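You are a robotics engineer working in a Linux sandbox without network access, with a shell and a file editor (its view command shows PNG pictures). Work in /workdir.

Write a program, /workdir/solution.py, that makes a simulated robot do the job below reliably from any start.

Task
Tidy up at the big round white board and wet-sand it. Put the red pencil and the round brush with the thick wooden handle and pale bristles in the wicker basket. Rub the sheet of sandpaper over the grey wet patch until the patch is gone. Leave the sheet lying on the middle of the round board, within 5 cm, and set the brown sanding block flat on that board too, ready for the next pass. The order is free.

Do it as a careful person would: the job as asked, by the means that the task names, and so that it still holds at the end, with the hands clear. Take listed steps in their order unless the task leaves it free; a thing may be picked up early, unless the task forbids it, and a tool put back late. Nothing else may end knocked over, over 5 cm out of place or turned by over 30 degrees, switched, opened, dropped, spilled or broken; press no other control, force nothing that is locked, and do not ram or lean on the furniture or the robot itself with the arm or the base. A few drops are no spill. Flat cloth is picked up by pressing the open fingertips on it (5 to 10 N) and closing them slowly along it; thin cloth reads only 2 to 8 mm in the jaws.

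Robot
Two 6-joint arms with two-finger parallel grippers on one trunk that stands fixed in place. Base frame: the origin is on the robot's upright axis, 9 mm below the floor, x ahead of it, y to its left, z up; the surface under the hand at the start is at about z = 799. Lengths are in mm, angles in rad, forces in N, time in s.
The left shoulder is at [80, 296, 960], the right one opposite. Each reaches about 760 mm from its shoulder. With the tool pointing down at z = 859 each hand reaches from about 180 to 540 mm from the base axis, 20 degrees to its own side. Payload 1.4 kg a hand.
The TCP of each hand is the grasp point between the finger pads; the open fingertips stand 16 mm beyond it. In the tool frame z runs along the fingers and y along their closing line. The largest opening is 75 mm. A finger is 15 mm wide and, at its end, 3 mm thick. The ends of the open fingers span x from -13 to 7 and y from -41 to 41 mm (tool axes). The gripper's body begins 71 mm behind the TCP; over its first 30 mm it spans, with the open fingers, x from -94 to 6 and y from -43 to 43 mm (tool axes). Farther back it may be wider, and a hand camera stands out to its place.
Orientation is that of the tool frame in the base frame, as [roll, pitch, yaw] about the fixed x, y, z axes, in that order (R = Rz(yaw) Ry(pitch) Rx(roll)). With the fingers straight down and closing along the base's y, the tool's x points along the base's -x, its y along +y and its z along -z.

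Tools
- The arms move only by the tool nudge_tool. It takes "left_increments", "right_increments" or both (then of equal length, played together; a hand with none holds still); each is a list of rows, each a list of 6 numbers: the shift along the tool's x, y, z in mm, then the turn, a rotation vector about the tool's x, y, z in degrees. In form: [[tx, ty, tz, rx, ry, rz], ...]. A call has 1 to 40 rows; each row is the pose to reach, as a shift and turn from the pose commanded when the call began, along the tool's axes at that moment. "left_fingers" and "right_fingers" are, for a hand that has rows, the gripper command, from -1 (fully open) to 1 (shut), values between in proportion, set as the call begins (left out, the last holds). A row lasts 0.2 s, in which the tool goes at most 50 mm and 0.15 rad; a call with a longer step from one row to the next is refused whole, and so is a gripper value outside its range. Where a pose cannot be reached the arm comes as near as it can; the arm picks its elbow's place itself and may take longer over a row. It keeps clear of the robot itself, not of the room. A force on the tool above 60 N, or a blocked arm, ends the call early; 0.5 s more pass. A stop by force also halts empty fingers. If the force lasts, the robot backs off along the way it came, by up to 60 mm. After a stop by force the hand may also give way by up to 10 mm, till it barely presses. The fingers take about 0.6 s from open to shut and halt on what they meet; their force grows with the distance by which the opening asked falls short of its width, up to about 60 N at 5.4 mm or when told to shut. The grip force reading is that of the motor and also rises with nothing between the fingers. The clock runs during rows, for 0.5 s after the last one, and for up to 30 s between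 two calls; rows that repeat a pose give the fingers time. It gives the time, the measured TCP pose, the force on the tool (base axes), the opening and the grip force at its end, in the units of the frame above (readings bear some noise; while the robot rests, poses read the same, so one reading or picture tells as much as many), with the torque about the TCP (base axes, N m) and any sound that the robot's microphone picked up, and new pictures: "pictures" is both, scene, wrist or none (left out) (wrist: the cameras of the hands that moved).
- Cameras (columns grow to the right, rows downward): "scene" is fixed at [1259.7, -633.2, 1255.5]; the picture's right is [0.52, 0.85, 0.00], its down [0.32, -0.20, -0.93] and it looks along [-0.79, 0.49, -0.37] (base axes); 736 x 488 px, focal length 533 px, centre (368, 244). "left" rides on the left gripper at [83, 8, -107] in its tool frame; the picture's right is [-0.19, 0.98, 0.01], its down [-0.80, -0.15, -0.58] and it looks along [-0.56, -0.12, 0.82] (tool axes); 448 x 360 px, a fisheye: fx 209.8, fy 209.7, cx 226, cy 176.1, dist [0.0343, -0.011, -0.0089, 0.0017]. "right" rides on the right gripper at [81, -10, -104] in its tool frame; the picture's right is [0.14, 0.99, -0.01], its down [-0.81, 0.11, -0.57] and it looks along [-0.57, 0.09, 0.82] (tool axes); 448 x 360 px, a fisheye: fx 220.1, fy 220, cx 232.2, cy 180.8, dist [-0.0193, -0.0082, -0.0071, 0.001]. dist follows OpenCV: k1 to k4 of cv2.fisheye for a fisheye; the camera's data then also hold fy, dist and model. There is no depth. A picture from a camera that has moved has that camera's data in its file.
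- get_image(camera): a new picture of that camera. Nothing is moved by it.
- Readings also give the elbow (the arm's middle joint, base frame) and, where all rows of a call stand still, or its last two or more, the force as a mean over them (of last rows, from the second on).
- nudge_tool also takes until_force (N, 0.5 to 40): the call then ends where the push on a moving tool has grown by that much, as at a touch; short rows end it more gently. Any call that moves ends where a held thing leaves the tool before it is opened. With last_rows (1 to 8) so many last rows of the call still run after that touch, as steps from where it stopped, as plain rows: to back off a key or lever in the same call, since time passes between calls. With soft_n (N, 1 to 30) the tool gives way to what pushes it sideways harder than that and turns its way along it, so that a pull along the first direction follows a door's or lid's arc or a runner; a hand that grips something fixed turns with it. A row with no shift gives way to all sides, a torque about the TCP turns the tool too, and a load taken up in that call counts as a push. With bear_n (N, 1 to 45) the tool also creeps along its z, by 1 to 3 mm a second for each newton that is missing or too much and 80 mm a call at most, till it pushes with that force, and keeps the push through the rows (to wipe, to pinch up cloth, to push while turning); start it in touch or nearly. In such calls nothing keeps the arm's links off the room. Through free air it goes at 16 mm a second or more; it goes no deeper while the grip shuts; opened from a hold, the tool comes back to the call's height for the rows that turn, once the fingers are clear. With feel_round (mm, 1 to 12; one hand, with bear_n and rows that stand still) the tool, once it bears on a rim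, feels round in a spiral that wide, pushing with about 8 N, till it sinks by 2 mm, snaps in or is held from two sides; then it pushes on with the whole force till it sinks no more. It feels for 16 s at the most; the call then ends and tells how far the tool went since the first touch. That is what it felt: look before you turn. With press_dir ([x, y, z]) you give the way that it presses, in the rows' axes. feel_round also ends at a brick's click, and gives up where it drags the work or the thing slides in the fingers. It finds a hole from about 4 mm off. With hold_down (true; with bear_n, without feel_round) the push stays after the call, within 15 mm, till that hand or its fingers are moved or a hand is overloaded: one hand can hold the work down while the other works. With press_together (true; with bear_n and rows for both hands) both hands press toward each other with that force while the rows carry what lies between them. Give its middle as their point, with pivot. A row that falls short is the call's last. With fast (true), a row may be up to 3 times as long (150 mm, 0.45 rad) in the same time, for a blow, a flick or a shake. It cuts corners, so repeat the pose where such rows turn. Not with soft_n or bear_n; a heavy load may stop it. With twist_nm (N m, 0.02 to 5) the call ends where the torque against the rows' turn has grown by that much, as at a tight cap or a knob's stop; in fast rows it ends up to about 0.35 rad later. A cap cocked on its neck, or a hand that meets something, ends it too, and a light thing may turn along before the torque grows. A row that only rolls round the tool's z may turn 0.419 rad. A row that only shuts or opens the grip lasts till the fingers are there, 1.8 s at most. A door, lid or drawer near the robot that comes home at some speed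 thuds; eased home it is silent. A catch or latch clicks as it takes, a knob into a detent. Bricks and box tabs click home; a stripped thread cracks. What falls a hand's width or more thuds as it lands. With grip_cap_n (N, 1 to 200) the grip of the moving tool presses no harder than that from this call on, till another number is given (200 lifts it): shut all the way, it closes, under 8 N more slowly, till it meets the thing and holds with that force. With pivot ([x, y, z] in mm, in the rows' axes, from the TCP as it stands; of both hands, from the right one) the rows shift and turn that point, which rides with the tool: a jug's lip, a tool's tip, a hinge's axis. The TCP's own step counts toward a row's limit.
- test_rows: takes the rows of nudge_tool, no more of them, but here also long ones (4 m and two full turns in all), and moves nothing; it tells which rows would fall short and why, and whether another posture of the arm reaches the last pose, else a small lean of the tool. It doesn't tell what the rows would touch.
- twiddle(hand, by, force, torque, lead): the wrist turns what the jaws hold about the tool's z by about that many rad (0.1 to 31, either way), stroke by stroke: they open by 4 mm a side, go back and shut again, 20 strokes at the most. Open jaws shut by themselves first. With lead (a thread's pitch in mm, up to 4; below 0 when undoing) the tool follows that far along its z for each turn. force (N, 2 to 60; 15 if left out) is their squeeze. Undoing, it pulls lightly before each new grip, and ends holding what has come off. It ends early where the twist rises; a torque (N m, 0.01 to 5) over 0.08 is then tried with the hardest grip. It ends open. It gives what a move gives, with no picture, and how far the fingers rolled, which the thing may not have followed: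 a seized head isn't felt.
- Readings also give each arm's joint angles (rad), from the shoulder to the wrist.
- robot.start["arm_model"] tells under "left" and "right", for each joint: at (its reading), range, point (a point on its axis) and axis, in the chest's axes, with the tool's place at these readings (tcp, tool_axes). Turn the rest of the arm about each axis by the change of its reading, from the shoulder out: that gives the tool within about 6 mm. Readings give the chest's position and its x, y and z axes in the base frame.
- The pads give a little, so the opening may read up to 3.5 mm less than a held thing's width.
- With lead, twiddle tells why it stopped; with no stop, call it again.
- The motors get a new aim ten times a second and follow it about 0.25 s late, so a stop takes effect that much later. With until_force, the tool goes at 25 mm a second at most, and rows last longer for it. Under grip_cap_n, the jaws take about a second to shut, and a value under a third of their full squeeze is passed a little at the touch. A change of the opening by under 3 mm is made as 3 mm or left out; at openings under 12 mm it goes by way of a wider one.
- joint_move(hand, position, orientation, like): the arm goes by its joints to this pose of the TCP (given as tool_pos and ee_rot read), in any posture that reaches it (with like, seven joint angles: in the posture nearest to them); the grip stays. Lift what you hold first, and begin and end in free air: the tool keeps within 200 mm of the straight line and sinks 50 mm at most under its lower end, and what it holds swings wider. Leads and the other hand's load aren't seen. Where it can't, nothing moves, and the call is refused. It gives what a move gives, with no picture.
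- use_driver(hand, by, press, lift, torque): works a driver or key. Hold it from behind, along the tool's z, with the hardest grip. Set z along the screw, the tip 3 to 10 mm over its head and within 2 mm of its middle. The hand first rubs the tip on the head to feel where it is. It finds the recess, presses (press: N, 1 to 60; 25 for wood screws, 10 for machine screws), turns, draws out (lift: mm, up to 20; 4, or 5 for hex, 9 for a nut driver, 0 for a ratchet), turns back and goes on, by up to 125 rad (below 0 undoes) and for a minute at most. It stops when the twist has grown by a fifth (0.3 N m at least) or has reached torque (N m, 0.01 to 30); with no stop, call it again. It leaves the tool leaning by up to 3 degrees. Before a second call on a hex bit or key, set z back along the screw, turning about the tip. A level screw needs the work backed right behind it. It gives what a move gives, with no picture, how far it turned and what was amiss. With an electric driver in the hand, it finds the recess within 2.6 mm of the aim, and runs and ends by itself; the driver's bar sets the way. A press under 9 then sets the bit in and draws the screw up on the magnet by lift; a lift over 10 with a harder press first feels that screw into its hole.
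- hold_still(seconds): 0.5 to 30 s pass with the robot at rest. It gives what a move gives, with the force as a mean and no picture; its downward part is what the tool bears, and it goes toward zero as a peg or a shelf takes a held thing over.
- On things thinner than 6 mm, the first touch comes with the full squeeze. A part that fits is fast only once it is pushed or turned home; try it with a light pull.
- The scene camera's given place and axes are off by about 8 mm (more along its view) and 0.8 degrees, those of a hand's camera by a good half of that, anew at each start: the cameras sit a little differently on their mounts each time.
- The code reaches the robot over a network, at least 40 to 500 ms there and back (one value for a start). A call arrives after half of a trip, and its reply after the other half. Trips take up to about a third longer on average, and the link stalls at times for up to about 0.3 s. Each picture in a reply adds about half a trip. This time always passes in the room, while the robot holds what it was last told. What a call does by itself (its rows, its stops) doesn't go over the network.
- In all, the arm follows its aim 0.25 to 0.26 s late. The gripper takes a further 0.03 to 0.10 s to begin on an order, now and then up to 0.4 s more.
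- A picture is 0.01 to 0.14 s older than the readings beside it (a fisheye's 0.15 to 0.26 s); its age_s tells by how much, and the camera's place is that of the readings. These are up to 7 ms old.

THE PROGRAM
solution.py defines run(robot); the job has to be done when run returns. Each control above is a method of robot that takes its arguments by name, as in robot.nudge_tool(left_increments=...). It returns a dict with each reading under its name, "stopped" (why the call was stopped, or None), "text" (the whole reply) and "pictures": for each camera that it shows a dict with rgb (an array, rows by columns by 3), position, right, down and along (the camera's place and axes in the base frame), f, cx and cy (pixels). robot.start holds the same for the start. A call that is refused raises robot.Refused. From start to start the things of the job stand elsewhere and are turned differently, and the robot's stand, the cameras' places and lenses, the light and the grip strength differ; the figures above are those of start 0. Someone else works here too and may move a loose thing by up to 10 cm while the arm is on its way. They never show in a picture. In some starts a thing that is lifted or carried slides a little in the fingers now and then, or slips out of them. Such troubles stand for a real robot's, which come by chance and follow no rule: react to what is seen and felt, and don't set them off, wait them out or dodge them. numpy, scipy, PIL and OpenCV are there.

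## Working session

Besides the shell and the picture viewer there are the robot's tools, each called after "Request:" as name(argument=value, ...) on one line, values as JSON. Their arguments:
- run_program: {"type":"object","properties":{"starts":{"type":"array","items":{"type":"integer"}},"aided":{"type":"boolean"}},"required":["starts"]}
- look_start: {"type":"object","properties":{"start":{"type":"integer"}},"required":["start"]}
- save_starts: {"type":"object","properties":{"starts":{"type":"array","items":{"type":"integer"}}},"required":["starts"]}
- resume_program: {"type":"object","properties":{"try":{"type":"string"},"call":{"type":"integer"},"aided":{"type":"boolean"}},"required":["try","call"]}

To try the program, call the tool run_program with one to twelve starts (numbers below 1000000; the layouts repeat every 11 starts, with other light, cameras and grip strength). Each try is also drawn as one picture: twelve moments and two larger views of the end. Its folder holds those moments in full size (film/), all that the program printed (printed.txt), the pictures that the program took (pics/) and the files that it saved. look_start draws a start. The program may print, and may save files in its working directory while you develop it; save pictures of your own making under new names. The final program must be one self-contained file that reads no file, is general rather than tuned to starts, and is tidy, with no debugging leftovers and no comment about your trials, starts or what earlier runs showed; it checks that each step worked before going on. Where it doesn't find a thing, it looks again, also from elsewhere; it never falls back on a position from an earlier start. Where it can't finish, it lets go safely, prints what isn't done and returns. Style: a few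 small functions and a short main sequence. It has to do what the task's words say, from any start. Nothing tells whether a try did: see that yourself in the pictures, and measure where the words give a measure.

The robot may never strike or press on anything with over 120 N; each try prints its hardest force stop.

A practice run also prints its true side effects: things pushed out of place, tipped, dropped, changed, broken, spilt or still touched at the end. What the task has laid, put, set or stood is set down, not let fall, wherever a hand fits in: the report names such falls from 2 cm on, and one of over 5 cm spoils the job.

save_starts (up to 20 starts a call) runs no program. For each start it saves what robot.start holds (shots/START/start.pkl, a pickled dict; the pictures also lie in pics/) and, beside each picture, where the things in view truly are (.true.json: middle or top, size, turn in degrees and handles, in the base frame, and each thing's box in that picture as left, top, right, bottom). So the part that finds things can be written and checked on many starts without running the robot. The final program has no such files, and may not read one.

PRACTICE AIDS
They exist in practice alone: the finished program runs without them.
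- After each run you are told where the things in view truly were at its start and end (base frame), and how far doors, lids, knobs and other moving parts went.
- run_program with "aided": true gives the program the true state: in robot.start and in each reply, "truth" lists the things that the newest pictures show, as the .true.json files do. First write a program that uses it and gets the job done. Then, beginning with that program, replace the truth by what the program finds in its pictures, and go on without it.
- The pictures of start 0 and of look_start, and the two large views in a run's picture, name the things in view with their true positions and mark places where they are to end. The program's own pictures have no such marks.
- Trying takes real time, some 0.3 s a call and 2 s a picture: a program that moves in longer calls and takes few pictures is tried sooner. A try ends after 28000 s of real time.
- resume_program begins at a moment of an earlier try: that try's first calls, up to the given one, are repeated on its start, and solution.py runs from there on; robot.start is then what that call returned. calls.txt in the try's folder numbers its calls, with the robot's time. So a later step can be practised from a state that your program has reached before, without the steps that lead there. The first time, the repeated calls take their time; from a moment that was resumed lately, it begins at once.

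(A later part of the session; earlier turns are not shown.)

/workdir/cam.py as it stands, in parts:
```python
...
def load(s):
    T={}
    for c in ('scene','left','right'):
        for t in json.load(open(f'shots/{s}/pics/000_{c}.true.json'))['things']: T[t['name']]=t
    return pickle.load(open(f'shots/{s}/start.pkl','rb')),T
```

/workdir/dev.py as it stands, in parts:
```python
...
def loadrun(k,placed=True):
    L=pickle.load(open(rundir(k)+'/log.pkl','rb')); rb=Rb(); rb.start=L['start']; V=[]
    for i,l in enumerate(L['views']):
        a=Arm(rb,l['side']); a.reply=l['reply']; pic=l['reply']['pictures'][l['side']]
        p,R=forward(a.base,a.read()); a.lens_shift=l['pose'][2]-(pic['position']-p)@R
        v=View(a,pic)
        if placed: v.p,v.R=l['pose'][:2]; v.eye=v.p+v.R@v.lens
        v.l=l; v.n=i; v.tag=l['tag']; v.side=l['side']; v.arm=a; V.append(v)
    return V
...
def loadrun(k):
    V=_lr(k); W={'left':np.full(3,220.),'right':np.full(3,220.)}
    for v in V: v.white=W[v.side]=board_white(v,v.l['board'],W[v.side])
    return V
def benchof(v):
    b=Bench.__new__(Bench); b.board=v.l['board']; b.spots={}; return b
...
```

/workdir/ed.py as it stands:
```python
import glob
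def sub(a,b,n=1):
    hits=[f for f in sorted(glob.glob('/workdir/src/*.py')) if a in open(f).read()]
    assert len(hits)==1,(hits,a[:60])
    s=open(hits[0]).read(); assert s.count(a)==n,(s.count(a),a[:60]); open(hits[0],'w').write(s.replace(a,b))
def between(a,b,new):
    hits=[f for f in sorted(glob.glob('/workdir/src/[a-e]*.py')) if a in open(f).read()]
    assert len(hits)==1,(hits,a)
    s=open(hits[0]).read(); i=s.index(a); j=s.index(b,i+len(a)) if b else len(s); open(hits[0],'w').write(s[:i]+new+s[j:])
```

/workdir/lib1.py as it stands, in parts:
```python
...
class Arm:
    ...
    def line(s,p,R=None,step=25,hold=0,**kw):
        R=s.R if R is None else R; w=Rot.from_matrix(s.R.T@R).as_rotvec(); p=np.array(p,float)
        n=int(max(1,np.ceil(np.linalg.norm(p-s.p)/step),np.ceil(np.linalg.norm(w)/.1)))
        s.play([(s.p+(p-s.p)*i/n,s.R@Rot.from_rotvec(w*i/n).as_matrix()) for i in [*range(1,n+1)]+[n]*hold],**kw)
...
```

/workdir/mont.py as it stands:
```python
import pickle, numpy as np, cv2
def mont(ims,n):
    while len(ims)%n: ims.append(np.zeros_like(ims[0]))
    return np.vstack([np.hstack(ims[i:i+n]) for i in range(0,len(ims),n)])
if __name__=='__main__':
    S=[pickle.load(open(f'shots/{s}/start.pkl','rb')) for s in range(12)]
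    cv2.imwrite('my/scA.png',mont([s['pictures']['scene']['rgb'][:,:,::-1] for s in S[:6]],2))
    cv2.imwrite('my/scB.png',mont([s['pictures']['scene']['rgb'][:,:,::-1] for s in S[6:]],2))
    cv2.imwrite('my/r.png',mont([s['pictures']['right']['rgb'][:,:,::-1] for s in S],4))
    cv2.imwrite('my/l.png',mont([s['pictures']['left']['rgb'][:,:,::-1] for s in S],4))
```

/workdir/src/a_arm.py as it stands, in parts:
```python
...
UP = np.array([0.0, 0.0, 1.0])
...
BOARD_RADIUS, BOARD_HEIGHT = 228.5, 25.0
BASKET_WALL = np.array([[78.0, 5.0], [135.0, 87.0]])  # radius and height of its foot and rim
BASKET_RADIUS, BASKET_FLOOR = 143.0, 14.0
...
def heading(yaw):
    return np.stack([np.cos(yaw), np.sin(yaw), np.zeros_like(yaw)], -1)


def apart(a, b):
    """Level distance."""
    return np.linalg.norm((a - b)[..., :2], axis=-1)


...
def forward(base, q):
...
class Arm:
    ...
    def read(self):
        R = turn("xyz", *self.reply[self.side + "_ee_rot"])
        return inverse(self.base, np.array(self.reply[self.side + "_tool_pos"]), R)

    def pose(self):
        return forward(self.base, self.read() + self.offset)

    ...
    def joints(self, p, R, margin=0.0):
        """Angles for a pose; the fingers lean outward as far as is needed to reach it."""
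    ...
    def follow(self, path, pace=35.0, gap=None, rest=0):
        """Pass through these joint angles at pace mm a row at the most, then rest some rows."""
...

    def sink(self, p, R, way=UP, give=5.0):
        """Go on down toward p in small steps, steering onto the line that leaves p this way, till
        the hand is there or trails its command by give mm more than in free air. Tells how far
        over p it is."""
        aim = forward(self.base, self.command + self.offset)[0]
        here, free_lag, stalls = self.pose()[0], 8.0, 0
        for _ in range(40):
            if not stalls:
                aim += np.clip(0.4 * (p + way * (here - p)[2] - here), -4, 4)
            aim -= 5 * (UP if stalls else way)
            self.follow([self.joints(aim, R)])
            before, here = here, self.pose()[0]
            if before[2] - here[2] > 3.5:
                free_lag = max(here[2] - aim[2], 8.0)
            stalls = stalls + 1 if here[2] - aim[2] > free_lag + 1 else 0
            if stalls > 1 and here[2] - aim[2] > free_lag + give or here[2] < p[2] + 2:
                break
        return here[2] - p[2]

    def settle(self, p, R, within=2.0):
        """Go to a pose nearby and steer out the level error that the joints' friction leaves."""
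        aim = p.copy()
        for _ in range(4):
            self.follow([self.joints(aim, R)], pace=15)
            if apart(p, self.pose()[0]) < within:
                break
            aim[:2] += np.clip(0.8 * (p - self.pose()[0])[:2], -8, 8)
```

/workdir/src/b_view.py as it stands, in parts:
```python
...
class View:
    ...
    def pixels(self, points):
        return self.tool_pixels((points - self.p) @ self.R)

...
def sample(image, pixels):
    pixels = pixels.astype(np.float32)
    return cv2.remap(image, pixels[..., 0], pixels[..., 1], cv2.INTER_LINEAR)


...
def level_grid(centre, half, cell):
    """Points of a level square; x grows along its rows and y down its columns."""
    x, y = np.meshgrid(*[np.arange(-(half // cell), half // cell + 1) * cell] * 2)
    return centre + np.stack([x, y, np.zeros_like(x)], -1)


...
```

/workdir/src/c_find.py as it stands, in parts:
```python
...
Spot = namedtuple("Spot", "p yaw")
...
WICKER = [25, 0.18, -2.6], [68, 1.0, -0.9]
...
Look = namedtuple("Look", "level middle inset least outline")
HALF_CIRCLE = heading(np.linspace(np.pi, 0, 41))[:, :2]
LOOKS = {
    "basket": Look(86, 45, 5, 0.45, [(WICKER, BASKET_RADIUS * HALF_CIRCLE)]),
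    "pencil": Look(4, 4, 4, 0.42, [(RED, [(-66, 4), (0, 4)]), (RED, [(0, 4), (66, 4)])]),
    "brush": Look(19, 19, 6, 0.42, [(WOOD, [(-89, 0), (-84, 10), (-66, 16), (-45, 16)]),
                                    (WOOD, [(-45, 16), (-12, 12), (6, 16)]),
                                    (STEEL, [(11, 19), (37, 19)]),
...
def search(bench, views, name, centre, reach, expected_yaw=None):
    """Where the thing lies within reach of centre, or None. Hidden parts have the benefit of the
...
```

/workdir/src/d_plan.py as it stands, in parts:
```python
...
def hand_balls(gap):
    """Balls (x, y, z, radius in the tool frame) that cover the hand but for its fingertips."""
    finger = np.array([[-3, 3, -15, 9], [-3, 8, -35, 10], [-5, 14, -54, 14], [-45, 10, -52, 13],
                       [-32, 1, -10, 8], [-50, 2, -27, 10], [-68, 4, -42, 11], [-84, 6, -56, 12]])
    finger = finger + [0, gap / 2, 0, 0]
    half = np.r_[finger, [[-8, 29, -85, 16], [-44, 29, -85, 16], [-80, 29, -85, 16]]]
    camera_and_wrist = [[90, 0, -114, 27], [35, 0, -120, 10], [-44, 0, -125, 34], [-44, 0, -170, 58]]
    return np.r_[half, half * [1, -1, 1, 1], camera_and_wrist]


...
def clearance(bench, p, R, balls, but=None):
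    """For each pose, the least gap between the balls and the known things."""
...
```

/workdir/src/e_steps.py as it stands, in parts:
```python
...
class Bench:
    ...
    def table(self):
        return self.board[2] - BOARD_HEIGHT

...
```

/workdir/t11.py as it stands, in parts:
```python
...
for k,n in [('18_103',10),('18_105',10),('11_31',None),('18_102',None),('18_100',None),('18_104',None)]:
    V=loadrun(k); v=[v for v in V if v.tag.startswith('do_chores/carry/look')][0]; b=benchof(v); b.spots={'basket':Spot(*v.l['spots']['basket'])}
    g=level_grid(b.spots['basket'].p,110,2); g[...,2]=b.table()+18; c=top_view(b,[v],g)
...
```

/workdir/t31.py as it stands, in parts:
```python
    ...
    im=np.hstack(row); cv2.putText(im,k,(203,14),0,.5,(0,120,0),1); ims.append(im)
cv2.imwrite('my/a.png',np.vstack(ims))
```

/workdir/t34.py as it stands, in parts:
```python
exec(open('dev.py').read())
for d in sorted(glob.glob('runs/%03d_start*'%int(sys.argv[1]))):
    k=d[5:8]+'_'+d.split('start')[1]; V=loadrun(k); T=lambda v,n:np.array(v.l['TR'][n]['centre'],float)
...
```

Request:
resume_program(try="022_start117", call=1)

```text
start 117: the program ran to its end; ended at 24 s after 9 calls; force stops 0; side effects: none; picture: runs/026_start117/film.png
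truly, at the start (base frame, mm): pencil middle [504.0, -128.0, 825.0], turned 24.0 degrees; wicker basket middle [348.0, 150.0, 842.0], turned -12.0 degrees; round wax brush middle [572.0, 26.0, 815.0], turned -97.0 degrees; 220-grit sandpaper middle [387.0, -343.0, 822.0], its own corners [[452.0, -407.0, 822.0], [437.0, -268.0, 822.0], [323.0, -280.0, 822.0], [337.0, -419.0, 822.0]], 100% lying open; round board middle [499.0, -306.0, 809.0], turned 92.0 degrees; sanding block middle [329.0, -52.0, 812.0], turned -173.0 degrees; wood primer tin lid middle [450.0, 376.0, 897.0], turned 50.0 degrees; wood primer tin middle [450.0, 376.0, 846.0], turned 50.0 degrees; wax tin middle [388.0, 408.0, 929.0], turned 84.0 degrees; wax tin lid middle [388.0, 408.0, 961.0], turned 84.0 degrees; spray bottle middle [651.0, 175.0, 873.0], turned 92.0 degrees; top coat tin middle [365.0, 443.0, 846.0], turned 72.0 degrees; teal paint jar lid middle [530.0, 509.0, 853.0], turned 81.0 degrees; spray head middle [660.0, 175.0, 960.0], turned 92.0 degrees; teal paint jar middle [530.0, 509.0, 827.0], turned 81.0 degrees; spray trigger middle [686.0, 176.0, 940.0], turned to -0.0 degrees (shut 0.0, open 18.0)
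truly, at the end (base frame, mm): pencil middle [504.0, -128.0, 825.0], turned 24.0 degrees; wicker basket middle [348.0, 150.0, 842.0], turned -12.0 degrees; round wax brush middle [572.0, 26.0, 815.0], turned -97.0 degrees; 220-grit sandpaper middle [387.0, -343.0, 822.0], its own corners [[452.0, -407.0, 822.0], [437.0, -268.0, 822.0], [323.0, -280.0, 822.0], [337.0, -419.0, 822.0]], 100% lying open; round board middle [499.0, -306.0, 809.0], turned 92.0 degrees; sanding block middle [329.0, -52.0, 812.0], turned -173.0 degrees; wood primer tin lid middle [450.0, 376.0, 897.0], turned 50.0 degrees; wood primer tin middle [450.0, 376.0, 846.0], turned 50.0 degrees; wax tin middle [388.0, 408.0, 929.0], turned 84.0 degrees; wax tin lid middle [388.0, 408.0, 961.0], turned 84.0 degrees; spray bottle middle [651.0, 175.0, 873.0], turned 92.0 degrees; top coat tin middle [365.0, 443.0, 846.0], turned 72.0 degrees; teal paint jar lid middle [530.0, 509.0, 853.0], turned 81.0 degrees; spray head middle [660.0, 175.0, 960.0], turned 92.0 degrees; teal paint jar middle [530.0, 509.0, 827.0], turned 81.0 degrees; spray trigger middle [686.0, 176.0, 940.0], turned to -0.0 degrees (shut 0.0, open 18.0)
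truly, parts that move: spray trigger turns from 0 (shut) to 18 (open) degrees: -0 at the start, -0 to -0 on the way, -0 at the end
```

```bash
cd /workdir && cat > t35.py <<'E'
exec(open('dev.py').read())
ims=[]
for (p,R),c in pickle.load(open('runs/026_start117/hand.pkl','rb')):
    M=np.array([c['right'],c['down'],c['along']]); eye=np.array(c['position'])
    def px(P): r=(P-eye)@M.T; return r[...,:2]/r[...,2:]*c['f']+[c['cx'],c['cy']]
    view=R.T@(p-eye); k=abs(view).argmax(); print(view/np.linalg.norm(view)*100)
    ax=[i for i in range(3) if i!=k]; mid=np.array([-30,0,-45.]); 
    u,v=np.meshgrid(np.arange(-110,110,1/3),np.arange(-85,85,1/3)); T=np.zeros(u.shape+(3,))+mid; T[...,ax[0]]+=u; T[...,ax[1]]+=v
    T[...,k]=[7 if view[0]<0 else -90,-np.sign(view[1])*45,-55][k]
    im=cv2.remap(c['rgb'][...,::-1].copy(),*np.moveaxis(px(p+T@R.T).astype('float32'),-1,0),cv2.INTER_CUBIC); im=(255*(im/255.)**.6).astype('uint8')
    for t in range(-140,141,20):
        x=int((t-mid[ax[0]]+110)*3); y=int((t-mid[ax[1]]+85)*3); cv2.putText(im,str(t),(x,12),0,.4,(0,0,255)); cv2.putText(im,str(t),(0,y),0,.4,(0,0,255))
        for s in range(-140,141,20): cv2.circle(im,(x,int((s-mid[ax[1]]+85)*3)),1,(0,0,255),-1)
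    cv2.putText(im,'xyz'[ax[0]]+'xyz'[ax[1]],(600,490),0,.8,(0,0,255),2); ims.append(im)
cv2.imwrite('my/a.png',mont(ims,2))
E
python3 t35.py
```

```text
[  2.1 -80.6 -59.2]
[  3.2 -68.3  72.9]
[-66.2   0.2  74.9]
[70.1 -1.7 71.3]
```

View /workdir/my/a.png

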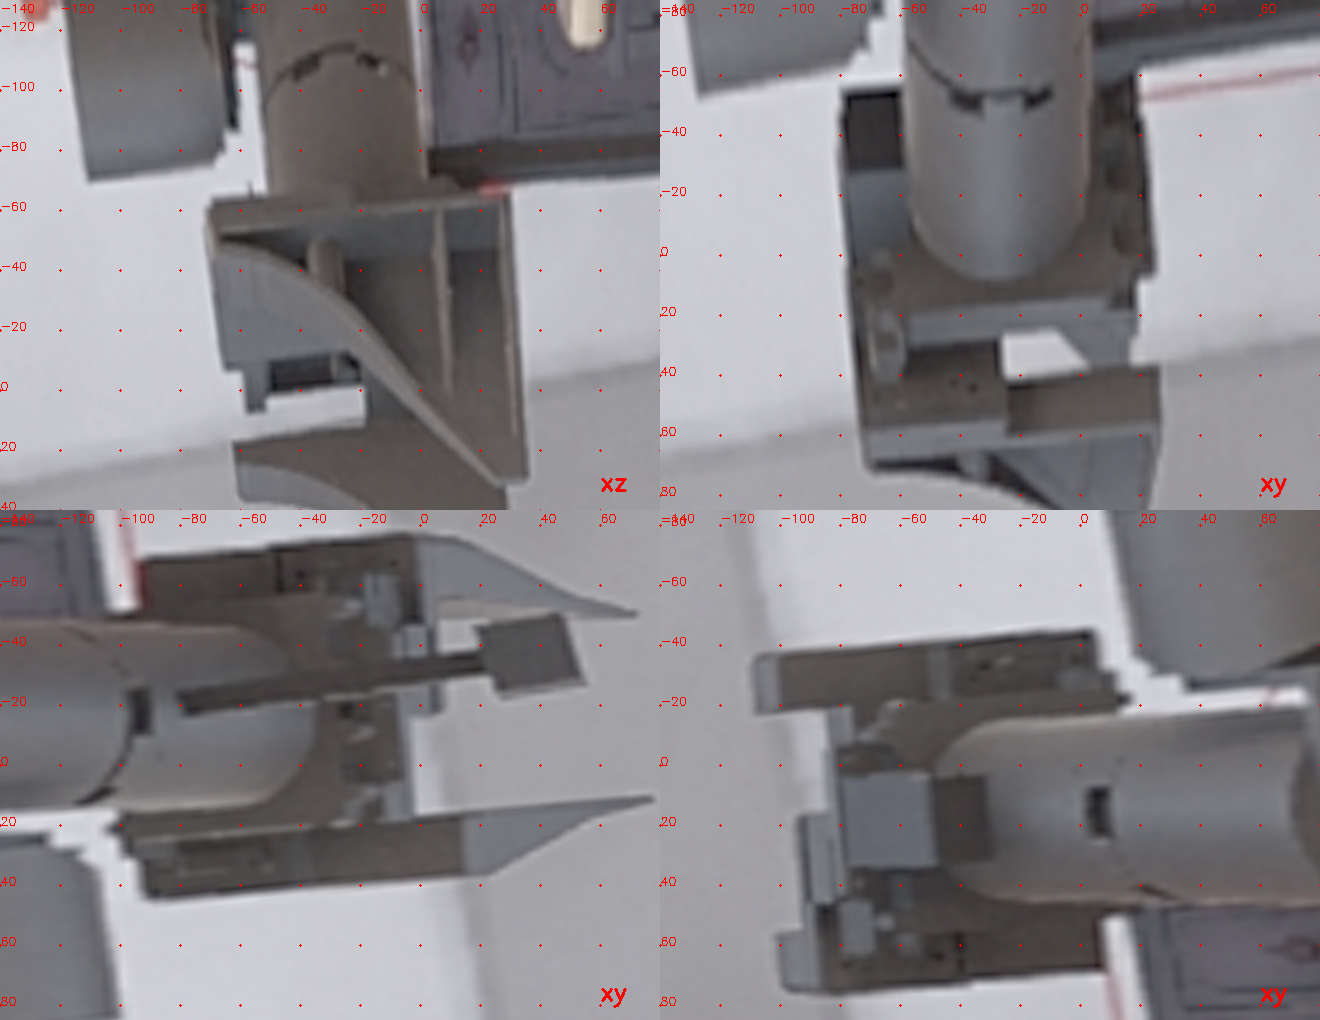

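```bash
cd /workdir && python3 - <<'E'
from ed import *
between('''    finger = np.array([[-3, 3, -15, 9], [-3, 8, -35, 10]''','''    half = np.r_[finger''','''    finger = np.array([[-3, 3, -15, 9], [-28, 2, -18, 7], [-3, 8, -35, 10], [-45, 6, -40, 9],
                       *([x, 15, -61, 9] for x in (0, -29, -58, -87))]) + [0, gap / 2, 0, 0]
''')
sub('[135.0, 87.0]','[135.0, 83.0]')
between('''    def sink(self''','''    def settle(''','''    def sink(self, p, R, way=UP, give=5.0):
        """Go on down toward p in small steps, steering onto the line that leaves p this way, till
        the hand is there, or stands still and trails its command by give mm more than in free
        air. Tells how far over p it is."""
        aim = forward(self.base, self.command + self.offset)[0]
        here, free_lag, stalls = self.pose()[0], 8.0, []
        for _ in range(40):
            if not stalls:
                aim += np.clip(0.4 * (p + way * (here - p)[2] - here), -4, 4)
            aim -= 5 * (UP if stalls else way)
            self.follow([self.joints(aim, R)])
            before, here = here, self.pose()[0]
            drop, lag = before[2] - here[2], here[2] - aim[2]
            if drop > 3.5:
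                free_lag = np.clip(lag, 8, 14)
            stalls = stalls + [drop] if lag > free_lag + 1 else []
            stands = len(stalls) > 1 and sum(stalls[-2:]) < 2 and lag > free_lag + give
            if stands or lag > 28 or here[2] < p[2] + 2:
                break
        return here[2] - p[2]

''')
E
python3 - <<'E'
exec(open('dev.py').read())
V=loadrun('22_120'); v=V[12]; b=benchof(v); b.spots={n:(Disc if n=='patch' else Spot)(*s) for n,s in v.l['spots'].items()}
for bp in (b.spots['basket'].p,np.array([402,117,826.])):
  b.spots['basket']=Spot(bp,0)
  for p in ([544.5,-73.4,827.6],[544.5,-73.4,820]):
    B=hand_balls(64); c=np.array([clearance(b,np.array(p),v.R,B[i:i+1],but='brush') for i in range(len(B))]); i=c.argmin(); q=p+v.R@B[i,:3]
    print(p,c.min().round(1),B[i],'r',apart(q,b.spots['basket'].p).round(),'h',(q[2]-b.table()).round())
E
python3 t18.py 1 | sed -n '/^brush/,$p' | grep -v "^moved\|^\[\]"
```

```text
[544.5, -73.4, 827.6] 24.9 [-87.  47. -61.   9.] r 157.0 h 119.0
[544.5, -73.4, 820] 18.7 [-87.  47. -61.   9.] r 157.0 h 111.0
[544.5, -73.4, 827.6] 21.1 [-87.  47. -61.   9.] r 148.0 h 119.0
[544.5, -73.4, 820] 14.1 [-87.  47. -61.   9.] r 148.0 h 111.0
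brush unmoved
[[   0.     0.     5.9    8.7   10.9    8.7   10.    35.     0.     0.   202.6  167.6  351.3  556.5   53.7    0.5]
 [   0.     0.     0.7   17.     0.9   17.     0.    10.     0.     0.   221.2  241.1  293.1  516.7 -452.2    0.6]
 [   0.     1.     4.6   12.3    5.1    0.    25.     5.     0.     0.   266.9  182.   333.2  622.1   13.3    0.1]
 [   0.     0.     1.7   19.4    2.    19.4   10.    10.     0.     0.   250.   156.2  351.   543.4  -32.1    0.1]
 [   0.     0.     1.7   17.4    2.5   17.4   15.    15.     0.     0.   258.7  160.9  344.9  568.5  -25.1    0.1]
 [   0.     0.     5.1    8.7    9.1    9.9   10.    25.     0.     0.   215.   134.9  372.6  608.9  -35.1    0.9]
 [   0.     1.     5.1    6.7    5.1    6.7   25.     0.     0.     0.   233.5  130.8  383.8  585.8   58.1    0.2]
 [   0.     0.     2.5   17.4    3.3   14.7   20.    10.     0.     0.   259.   175.9  331.5  555.2   16.7    0.1]
 [   0.     0.     0.4   22.     0.5   20.2    5.     0.     0.     0.   271.3  175.5  331.4  565.5 -242.8    0.4]
 [   0.     1.     1.9   13.4    2.    13.5   20.     0.     0.     0.   236.3  166.   346.6  617.2   99.7    0.4]
 [   0.     0.     1.8   18.4    4.4    6.4   10.    15.     0.     0.   234.9  164.3  346.6  560.7  -37.2    0.1]]
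block unmoved
[[   0.     0.     1.7   12.8    2.4   12.4   10.    10.     0.     0.   209.8  385.4  312.5  345.1  -43.7    0.8]
 [   0.     0.     1.3   12.7    2.2   12.7    5.    15.     0.     0.   211.6  389.8  327.8  333.5 -445.1    0.3]
 [   0.     0.     0.    18.9    0.4   18.9    0.     0.     0.     0.   223.9  388.3  319.1  378.3  -48.3    0.8]
 [   0.     0.     0.3   19.7    0.6   19.7    5.     0.     0.     0.   232.8  407.5  331.4  263.   -94.9    0.8]
 [   0.     0.     0.4   15.7    0.7   15.7    5.     0.     0.     0.   214.4  382.7  312.5  318.3  -80.2    0.7]
 [   0.     0.     1.5   13.2    1.9   13.2   10.     5.     0.     0.   201.6  388.6  315.1  342.2 -108.6    0.7]
 [   0.     0.     0.8   18.5    1.7   18.5    5.    15.     0.     0.   231.9  412.1  356.3  301.   -30.1    0.8]
 [   0.     0.     1.3   15.     1.7   15.    10.     5.     0.     0.   204.7  395.3  305.3  308.8  -51.6    0.7]
 [   0.     0.     0.5   14.3    1.    14.3    5.     5.     0.     0.   212.7  372.9  325.2  313.5 -255.2    0.3]
 [   0.     0.     1.    14.8    1.9   14.8    5.    15.     0.     0.   220.   409.3  323.6  359.7    2.6    0.8]
 [   0.     0.     0.    17.9    0.4   17.9    0.     0.     0.     0.   229.7  390.1  301.7  316.6  -98.1    0.8]]
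```

```bash
cd /workdir && python3 - <<'E'
from ed import *
between('''    finger = np.array([[-3, 3, -15, 9], [-28, 2''','''    half = np.r_[finger''','''    finger = np.array([[-3, 3, -15, 9], [-3, 8, -35, 10], [-3, 13, -56, 12], [-45, 13, -56, 12],
                       [-31, 2, -9, 8], [-49, 6, -26, 8], [-68, 10, -43, 9], [-87, 15, -61, 9]])
    finger = finger + [0, gap / 2, 0, 0]
''')
E
cat > t36.py <<'E'
exec(open('dev.py').read())
import re
f=lambda s,i:np.array([float(x) for x in re.findall(r'\[([^\]]*)\]',s)[i].replace(',',' ').split()])
for d in sorted(sum([glob.glob('runs/%03d_start*'%int(a)) for a in sys.argv[2:]],[])):
    k=d[5:8]+'_'+d.split('start')[1]; V=loadrun(k); seq=[]
    for l in open(d+'/out.txt'):
        if l.startswith('# fit_rim'): n=int(l.split()[2][1:])
        if l.startswith('# home_in') and 'TROUBLE' not in l: name=l.split()[2]; h=l
        if 'pick/sink t' in l: seq.append(l)
        elif seq:
            if name==sys.argv[1]:
                v=V[n]; b=benchof(v); b.spots={n:Spot(*s) for n,s in v.l['spots'].items() if n=='basket'}
                z=np.array([f(s,0)[2] for s in seq])
                c=[clearance(b,f(s,0),v.R,hand_balls(v.opening)[[5,6,7,8,9,10,16,17,18,19,20,21,22,2,3,13,14]]) for s in seq]
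                print(k,h.split()[3][0],'cost',h.split()[5],'pitch',h.split()[-3],'room %.0f'%min(c),'over plan %.0f'%(z[-1]-f(h,0)[2]),'w',l.split()[-1],'drops',-np.diff(z)[-6:],'Fz',np.array([f(s,2)[2] for s in seq[-4:]]))
            seq=[]
E
python3 t36.py brush 20 21 22; python3 t18.py 1 | sed -n '/^brush/,$p' | grep -v "^moved\|^\[\]"
```

```text
020_101 l cost 5.4 pitch 0 room -10 over plan 7 w 25.2 drops [4.7 5.3 5.1 3.6 0.3 0.1] Fz [ 0.3 -0.5  2.1  4.4]
020_103 r cost 2.4 pitch 10 room 15 over plan 15 w 28.1 drops [6.8 4.5 4.9 6.2 0.2 0.3] Fz [0.1 0.  2.6 3.8]
020_104 r cost 9.0 pitch 25 room 2 over plan 10 w 27.8 drops [ 1.8  9.9  1.7  5.7  0.3 -0.1] Fz [0.8 1.1 2.1 6.4]
020_105 r cost 7.8 pitch -15 room 22 over plan 13 w 36.3 drops [3.1 5.1 4.5 3.  0.5 0.2] Fz [0.3 2.2 2.5 4.5]
020_107 r cost 0.4 pitch 0 room 22 over plan 7 w 26.2 drops [6.4 5.2 5.5 5.1 0.3 0.2] Fz [1.1 2.  4.  4.9]
020_108 l cost 4.3 pitch 0 room 4 over plan 9 w 26.5 drops [4.5 4.3 4.7 1.3 0.5 0.2] Fz [-0.4  2.1  2.5  4.4]
020_109 r cost 6.9 pitch 15 room 5 over plan 16 w 26.7 drops [8.5 6.2 3.4 1.5 0.6 0.6] Fz [1.5 2.6 4.2 5.9]
020_110 l cost 5.2 pitch 5 room -7 over plan 12 w 31.8 drops [6.9 8.4 3.8 2.3 0.6 0.3] Fz [0.7 1.7 2.6 4.6]
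020_111 r cost 0.9 pitch 10 room 24 over plan 6 w 25.8 drops [6.2 4.2 4.6 4.5 1.2 0.3] Fz [1.8 1.9 4.5 7.3]
020_112 r cost 9.7 pitch 25 room 17 over plan 15 w 26.5 drops [ 5.9  5.9  5.6 -0.   0.2  0.2] Fz [0.6 1.4 2.4 4.8]
021_111 r cost 0.9 pitch 10 room 19 over plan 4 w 25.6 drops [4.9 4.3 5.8 3.  3.2 0.6] Fz [1.6 1.3 4.1 4.9]
021_113 r cost 4.0 pitch 0 room 29 over plan 7 w 35.5 drops [3.3 6.8 3.8 4.9 1.9 0.6] Fz [1.1 1.9 3.8 7.4]
021_114 r cost 3.1 pitch 15 room 18 over plan 16 w 36.9 drops [4.  4.1 1.7 6.6 0.5 0.4] Fz [2.1 1.2 4.7 6.9]
021_115 r cost 8.1 pitch 25 room 10 over plan 9 w 29.5 drops [1.4 3.1 5.5 4.8 1.8 0.8] Fz [2.4 1.  2.9 6.4]
021_116 l cost 4.8 pitch 0 room 16 over plan 15 w 36.5 drops [4.1 4.9 5.6 1.4 0.2 0.2] Fz [-0.9  1.5  2.4  6.3]
021_117 r cost 3.7 pitch 15 room 16 over plan 10 w 36.3 drops [7.3 4.2 5.  5.3 0.8 0.3] Fz [0.9 0.2 1.7 2.9]
021_118 r cost 0.4 pitch 0 room 22 over plan 8 w 26.4 drops [5.5 3.6 6.2 2.6 0.1 0.2] Fz [1.  3.2 4.7 5.5]
021_119 l cost 2.4 pitch 5 room 17 over plan 9 w 26.4 drops [ 4.4  5.3  4.6  1.5  0.5 -0. ] Fz [0.4 1.9 3.5 4.9]
021_120 r cost 5.2 pitch 10 room 19 over plan 27 w 64.0 drops [3.8 3.5 6.3 5.6 2.7 0.3] Fz [0.3 1.6 3.  3.7]
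021_120 r cost 5.6 pitch 15 room 14 over plan 11 w 27.8 drops [5.2 5.7 3.4 4.3 0.4 0.3] Fz [1.9 2.7 5.8 6.4]
021_121 l cost 2.9 pitch 5 room 4 over plan 13 w 35.0 drops [ 6.9 10.2  2.   4.9  0.9  0.2] Fz [2.  3.3 2.3 4.3]
021_122 r cost 0.9 pitch 10 room 25 over plan 7 w 26.2 drops [3.9 5.  2.8 5.5 0.5 0.4] Fz [2.  2.7 4.6 6.4]
022_114 r cost 2.9 pitch 15 room 15 over plan 16 w 36.9 drops [7.6 2.3 5.2 5.4 1.4 0.2] Fz [ 2.4 -0.3  4.7  6.2]
022_117 r cost 3.7 pitch 10 room 18 over plan 25 w 34.2 drops [5.7 5.  6.1 4.  2.9 1.8] Fz [1.6 1.5 1.7 2.3]
022_119 l cost 3.4 pitch 5 room -6 over plan 11 w 23.8 drops [1.8 4.8 5.4 9.6 0.6 0.2] Fz [2.3 1.1 1.5 3.4]
022_120 r cost 5.6 pitch 10 room 23 over plan 24 w 27.8 drops [4.7 4.8 5.  3.7 1.7 1.7] Fz [0.6 1.3 3.3 3.4]
022_121 l cost 3.9 pitch 5 room -10 over plan 11 w 23.2 drops [8.2 9.3 4.8 1.4 0.2 0.1] Fz [0.5 1.  2.5 4.5]
022_122 r cost 0.9 pitch 10 room 19 over plan 8 w 26.6 drops [6.4 0.3 5.2 4.6 0.1 0.2] Fz [1.2 2.5 2.3 5.7]
brush unmoved
[[   0.     1.     7.9    6.8    8.2    2.2   20.     5.     0.     0.   202.6  167.6  351.3  556.5   53.7    0.5]
 [   0.     0.     0.7   17.     0.9   17.     0.    10.     0.     0.   221.2  241.1  293.1  516.7 -452.2    0.6]
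 [   0.     0.     4.5   12.1    8.3    9.4   30.    20.     0.     0.   266.9  182.   333.2  622.1   13.3    0.1]
 [   0.     0.     1.7   19.4    2.    19.4   10.    10.     0.     0.   250.   156.2  351.   543.4  -32.1    0.1]
 [   0.     0.     1.7   17.4    2.5   17.4   15.    15.     0.     0.   258.7  160.9  344.9  568.5  -25.1    0.1]
 [   0.     0.     5.9    6.3    9.1    9.9   10.    25.     0.     0.   215.   134.9  372.6  608.9  -35.1    0.9]
 [   0.     1.     5.1    6.7    5.1    6.7   25.     0.     0.     0.   233.5  130.8  383.8  585.8   58.1    0.1]
 [   0.     0.     2.5   17.4    3.3   14.7   20.    10.     0.     0.   259.   175.9  331.5  555.2   16.7    0.1]
 [   0.     0.     0.4   17.     0.5   20.2    0.     5.     0.     0.   271.3  175.5  331.4  565.5 -242.8    0.4]
 [   0.     1.     2.2   12.2    2.3   12.2   20.     5.     0.     0.   236.3  166.   346.6  617.2   99.7    0.4]
 [   0.     0.     1.8   18.4    4.4    6.4   10.    15.     0.     0.   234.9  164.3  346.6  560.7  -37.2    0.1]]
block unmoved
[[   0.     0.     2.5   12.5    3.5   15.    10.    15.     0.     0.   209.8  385.4  312.5  345.1  -43.7    0.9]
 [   0.     0.     2.    13.     2.9   13.    10.    15.     0.     0.   211.6  389.8  327.8  333.5 -445.1    0.4]
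 [   0.     0.     0.    18.7    0.4   18.7    0.     0.     0.     0.   223.9  388.3  319.1  378.3  -48.3    0.8]
 [   0.     0.     0.3   19.7    0.6   19.7    5.     0.     0.     0.   232.8  407.5  331.4  263.   -94.9    0.9]
 [   0.     0.     0.5   15.     0.9   15.     5.     5.     0.     0.   214.4  382.7  312.5  318.3  -80.2    0.8]
 [   0.     0.     1.9   13.7    2.6   11.5   10.    10.     0.     0.   201.6  388.6  315.1  342.2 -108.6    0.7]
 [   0.     0.     0.9   15.5    1.8   15.5    5.    15.     0.     0.   231.9  412.1  356.3  301.   -30.1    0.9]
 [   0.     0.     1.7   15.3    2.4   12.7   10.    10.     0.     0.   204.7  395.3  305.3  308.8  -51.6    0.8]
 [   0.     0.     0.9   12.     1.3   11.4    5.     0.     0.     0.   212.7  372.9  325.2  313.5 -255.2    0.4]
 [   0.     0.     1.7   16.6    2.5   12.     5.    10.     0.     0.   220.   409.3  323.6  359.7    2.6    1. ]
 [   0.     0.     0.1   16.     0.5   15.     0.     0.     0.     0.   229.7  390.1  301.7  316.6  -98.1    0.8]]
```

```bash
cd /workdir && cat > t37.py <<'E'
exec(open('dev.py').read())
ims=[]
for k in ('22_120','22_117','22_121'):
    V=loadrun(k)
    for i in (0,6,[v.n for v in V if v.tag.endswith('carry/look')][0]):
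        v=V[i]; T=v.l['TR']['wicker basket']; c=np.array(T['centre'])+(V[6].l['board']-V[6].l['TR']['round board']['centre'])*[1,1,0]; c[2]=v.l['board'][2]-25+83
        im=sample(v.rgb,v.pixels(level_grid(c,200,1)))[...,::-1].astype('uint8').copy()
        cv2.circle(im,(200,200),143,(0,255,0),1); e=(200+143*heading(np.radians(T['yaw']))).astype(int); cv2.line(im,(200,200),(int(e[0]),int(e[1])),(0,0,255),1)
        im=im.transpose(1,0,2)[::-1,::-1].copy(); cv2.putText(im,f'{k} {i}',(3,14),0,.5,(0,255,0),1); ims.append(im)
cv2.imwrite('my/a.png',mont(ims,3))
E
python3 t37.py
```

```text
(no output)
```

View /workdir/my/a.png

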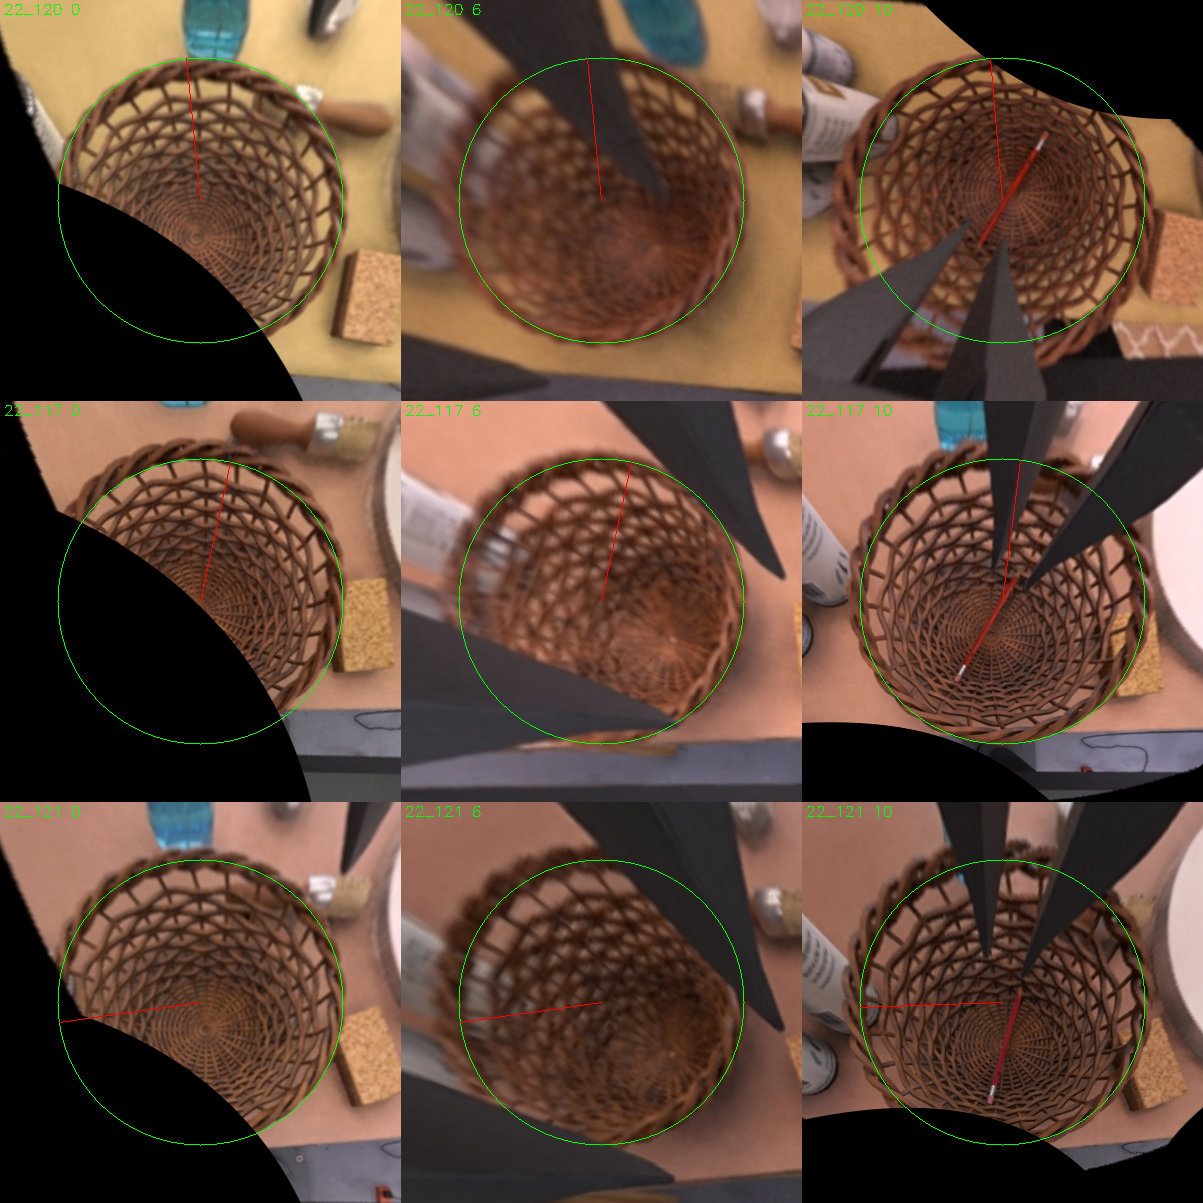

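```bash
cd /workdir && cat > t38.py <<'E'
exec(open('dev.py').read())
from multiprocessing import Pool
def one(k):
    V=loadrun(k); out=[]; off=(V[6].l['board']-V[6].l['TR']['round board']['centre'])*[1,1,0]
    sets=[V[2:7]+V[:2]]+[[v] for v in V[:20] if v.tag.endswith(('carry/look','deliver/look'))][:2]
    for lev,rad in ((86,143),(92,143),(98,143),(86,148),(92,147),(98,147)):
        LOOKS['basket']=Look(lev,45,5,0.45,[(WICKER,rad*HALF_CIRCLE)]); row=[]
        for vs in sets:
            b=benchof(vs[0]); T=np.array(V[max(vs[0].n,6)].l['TR']['wicker basket']['centre'])+off; b.spots={'basket':Spot(T,0)}
            s=search(b,vs,'basket',T,60); row+=[*(s.p-T)[:2],100*FM[0]]
        out.append(row)
    return out
_fit=fit; FM=[0]
def fit(*a):
    r=_fit(*a); FM[0]=r.max(); return r
A=np.array(Pool(2).map(one,['22_%d'%s for s in (114,117,119,120,121,122)],1))
for i in range(A.shape[1]): print(i,'rms',[np.sqrt((A[:,i,j:j+2]**2).sum(1).mean()).round(1) for j in (0,3,6)],'fit',A[:,i,2::3].mean(0))
E
python3 t38.py
```

```text
multiprocessing.pool.RemoteTraceback: 
"""
Traceback (most recent call last):
  File "/workdir/t38.py", line 10, in one
    s=search(b,vs,'basket',T,60); row+=[*(s.p-T)[:2],100*FM[0]]
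                                          ^^^
AttributeError: 'NoneType' object has no attribute 'p'
"""

The above exception was the direct cause of the following exception:

Traceback (most recent call last):
  File "/workdir/t38.py", line 16, in <module>
    A=np.array(Pool(2).map(one,['22_%d'%s for s in (114,117,119,120,121,122)],1))
               ~~~~~~~~~~~^^^^^^^^^^^^^^^^^^^^^^^^^^^^^^^^^^^^^^^^^^^^^^^^^^^^^^
AttributeError: 'NoneType' object has no attribute 'p'
```

```bash
cd /workdir && sed -i 's/Look(lev,45,5,0.45/Look(lev,45,5,0.0/; s/(86,148),(92,147),(98,147)/(95,140),(92,146),(104,140)/' t38.py && sed -i "s/A\[:,i,2::3\].mean(0))/A[:,i,2::3].mean(0),'min',A[:,i,2::3].min(0))/" t38.py && python3 t38.py
```

```text
0 rms [np.float64(6.8), np.float64(19.4), np.float64(18.9)] fit [72.9 50.1 51.1] min [69.9 45.9 46.4]
1 rms [np.float64(8.0), np.float64(8.7), np.float64(8.4)] fit [73.9 51.9 53.6] min [71.2 47.  47.4]
2 rms [np.float64(9.9), np.float64(11.9), np.float64(12.5)] fit [63.  46.  46.5] min [57.3 37.2 37.5]
3 rms [np.float64(9.6), np.float64(7.7), np.float64(5.8)] fit [73.8 51.8 53.8] min [72.1 47.6 47.7]
4 rms [np.float64(7.4), np.float64(15.0), np.float64(7.0)] fit [64.9 49.5 51.3] min [57.7 45.3 47.6]
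5 rms [np.float64(13.7), np.float64(29.0), np.float64(17.9)] fit [62.1 45.  46. ] min [56.3 34.8 37.8]
```

```bash
cd /workdir && sed -i "s/'basket',T,60)/'basket',T,60,0 if len(vs)==1 else None)/; s/(98,143),(95,140),(92,146),(104,140)/(89,142),(92,141),(95,140),(90,139)/" t38.py && python3 t38.py
```

```text
0 rms [np.float64(6.8), np.float64(8.9), np.float64(7.4)] fit [72.9 59.1 59.8] min [69.9 53.5 54. ]
1 rms [np.float64(8.0), np.float64(7.0), np.float64(5.9)] fit [73.9 62.3 63.5] min [71.2 59.2 59.2]
2 rms [np.float64(7.5), np.float64(6.5), np.float64(8.0)] fit [72.9 60.4 61.7] min [70.1 56.4 56.3]
3 rms [np.float64(8.4), np.float64(8.0), np.float64(7.0)] fit [73.5 62.1 62.7] min [70.7 57.5 57.9]
4 rms [np.float64(9.6), np.float64(6.6), np.float64(5.8)] fit [73.8 62.4 63.7] min [72.1 59.5 59.3]
5 rms [np.float64(9.5), np.float64(7.8), np.float64(6.3)] fit [66.6 59.2 59.8] min [63.  55.  54.8]
```

```bash
cd /workdir && python3 - <<'E'
from ed import *
sub('[135.0, 83.0]','[135.0, 88.0]'); sub('Look(86, 45','Look(92, 45')
E
grep -B10 -A17 "^# home_in brush" runs/022_start121/out.txt | sed 's/do_chores.carry.fetch.//' | grep -v "snap\|fit_rim" | cut -c1-130; python3 - <<'E'
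exec(open('dev.py').read())
V=loadrun('22_121')
for v in V[9:15]: print(v.n,v.tag[-20:],v.l['TR']['wicker basket']['centre'],v.l['TR']['wicker basket']['yaw'],v.l['spots']['basket'][0],v.l['TR']['round wax brush']['centre'])
print(V[6].l['board']-V[6].l['TR']['round board']['centre'], V[12].R[:,2]*57)
E
```

```text
  r do_chores/carry/park/rise t94 [ 351.9  138.4 1023. ] e [ 2.2 -0.7 -6.1] F [-1.4, -1.8, -3.5] w 21.3 
  r do_chores/carry/park t99 [ 288.1 -426.1 1046.8] e [-0.1 -1.5 -2.2] F [3.1, -3.2, 3.7] w 21.3 
  l home_in/travel t105 [524.4  71.  948. ] e [ 2.1 -1.2  4.7] F [-7.1, 4.2, -2.2] w 63.8 
# search brush v11 reach 140 fit 0.64 [553.7  43.6 814.5] 268 from centre [ -3.8 -10.8]
  l home_in t108 [540.8  59.4 887. ] e [ 2.9  1.1 11.5] F [0.0, 0.0, 2.5] w 63.8 
# search brush v12 reach 140 fit 0.63 [549.4  41.7 814.5] 271 from centre [-4.3 -1.9]
# home_in brush left cost 3.9 [548.8  55.7 815.5] zaxis [ 14.8  -4.6 -54.8] pitch 5 draw None
  l pick/settle t111 [538.4  56.2 881. ] e [ 4.3  0.8 11.4] F [-4.9, 3.9, 0.8] w 63.8 
  l pick/sink t112 [539.4  54.2 877.3] e [ 6.8 -0.8 12.7] F [7.9, -4.3, 4.0] w 63.8 
  l pick/sink t113 [543.2  49.9 870.8] e [12.1 -5.6 11.3] F [8.4, -4.9, 4.9] w 63.8 
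  l pick/sink t114 [545.2  47.7 869.6] e [ 16.4 -10.   15.1] F [7.9, -6.0, 3.6] w 63.8 
  l pick/sink t115 [541.9  49.9 863.4] e [13.1 -7.8 14. ] F [2.6, -2.6, 3.3] w 63.8 
  l pick/sink t116 [538.9  53.6 853.3] e [11.1 -6.4  8.7] F [0.2, 0.1, 3.0] w 63.8 
  l pick/sink t117 [536.4  55.2 850.8] e [ 7.3 -5.6 11.2] F [0.4, -0.8, 1.3] w 63.8 
  l pick/sink t119 [531.5  58.3 842.6] e [ 2.4 -2.5  8. ] F [-3.3, 1.7, 1.2] w 63.8 
  l pick/sink t120 [533.7  57.3 833.3] e [-0.7 -2.4  3.6] F [-9.4, 6.5, -0.1] w 63.8 
  l pick/sink t121 [539.6  57.1 828.5] e [-0.1 -2.   3.8] F [-7.6, 4.1, 0.5] w 63.8 
  l pick/sink t122 [542.7  55.6 827.1] e [-0.7 -2.9  7.4] F [-12.5, 7.8, 1.0] w 63.8 
  l pick/sink t123 [543.2  55.9 826.9] e [-2.7 -2.7 12.3] F [-7.0, 3.4, 2.5] w 64.2 
  l pick/sink t124 [543.2  55.8 826.8] e [-2.7 -2.8 17.1] F [-7.2, 3.1, 4.5] w 63.8 
  l pick/grip t126 [548.7  57.2 826.7] e [ 2.8 -1.4 17. ] F [-1.5, 1.0, 3.5] w 23.2 
  l pick t128 [532.8  59.4 847.1] e [ -4.    4.  -13.5] F [3.0, -1.5, -2.3] w 23.2 
  l do_chores/carry/deliver/travel t132 [369.6 182.3 951.9] e [-0.5 -0.1 -3.5] F [4.5, -3.0, 0.4] w 23.2 
9 s/carry/deliver/look [392.0, 159.0, 845.0] 98.0 [386.1 162.6 840.5] [556.0, 47.0, 818.0]
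10 do_chores/carry/look [388.0, 153.0, 845.0] 92.0 [381.1 171.4 840.5] [556.0, 47.0, 818.0]
11 y/fetch/home_in/look [388.0, 153.0, 845.0] 92.0 [381.1 171.4 840.5] [556.0, 47.0, 818.0]
12 y/fetch/home_in/look [388.0, 153.0, 845.0] 92.0 [381.1 171.4 840.5] [556.0, 47.0, 818.0]
13 s/carry/deliver/look [369.0, 168.0, 845.0] 94.0 [381.1 171.4 840.5] [382.0, 167.0, 943.0]
14 do_chores/carry/look [377.0, 164.0, 845.0] 91.0 [369.8 166.1 840.5] [384.0, 172.0, 839.0]
[-6.4  0.6  9.5] [ 15.5  -5.4 -54.6]
```

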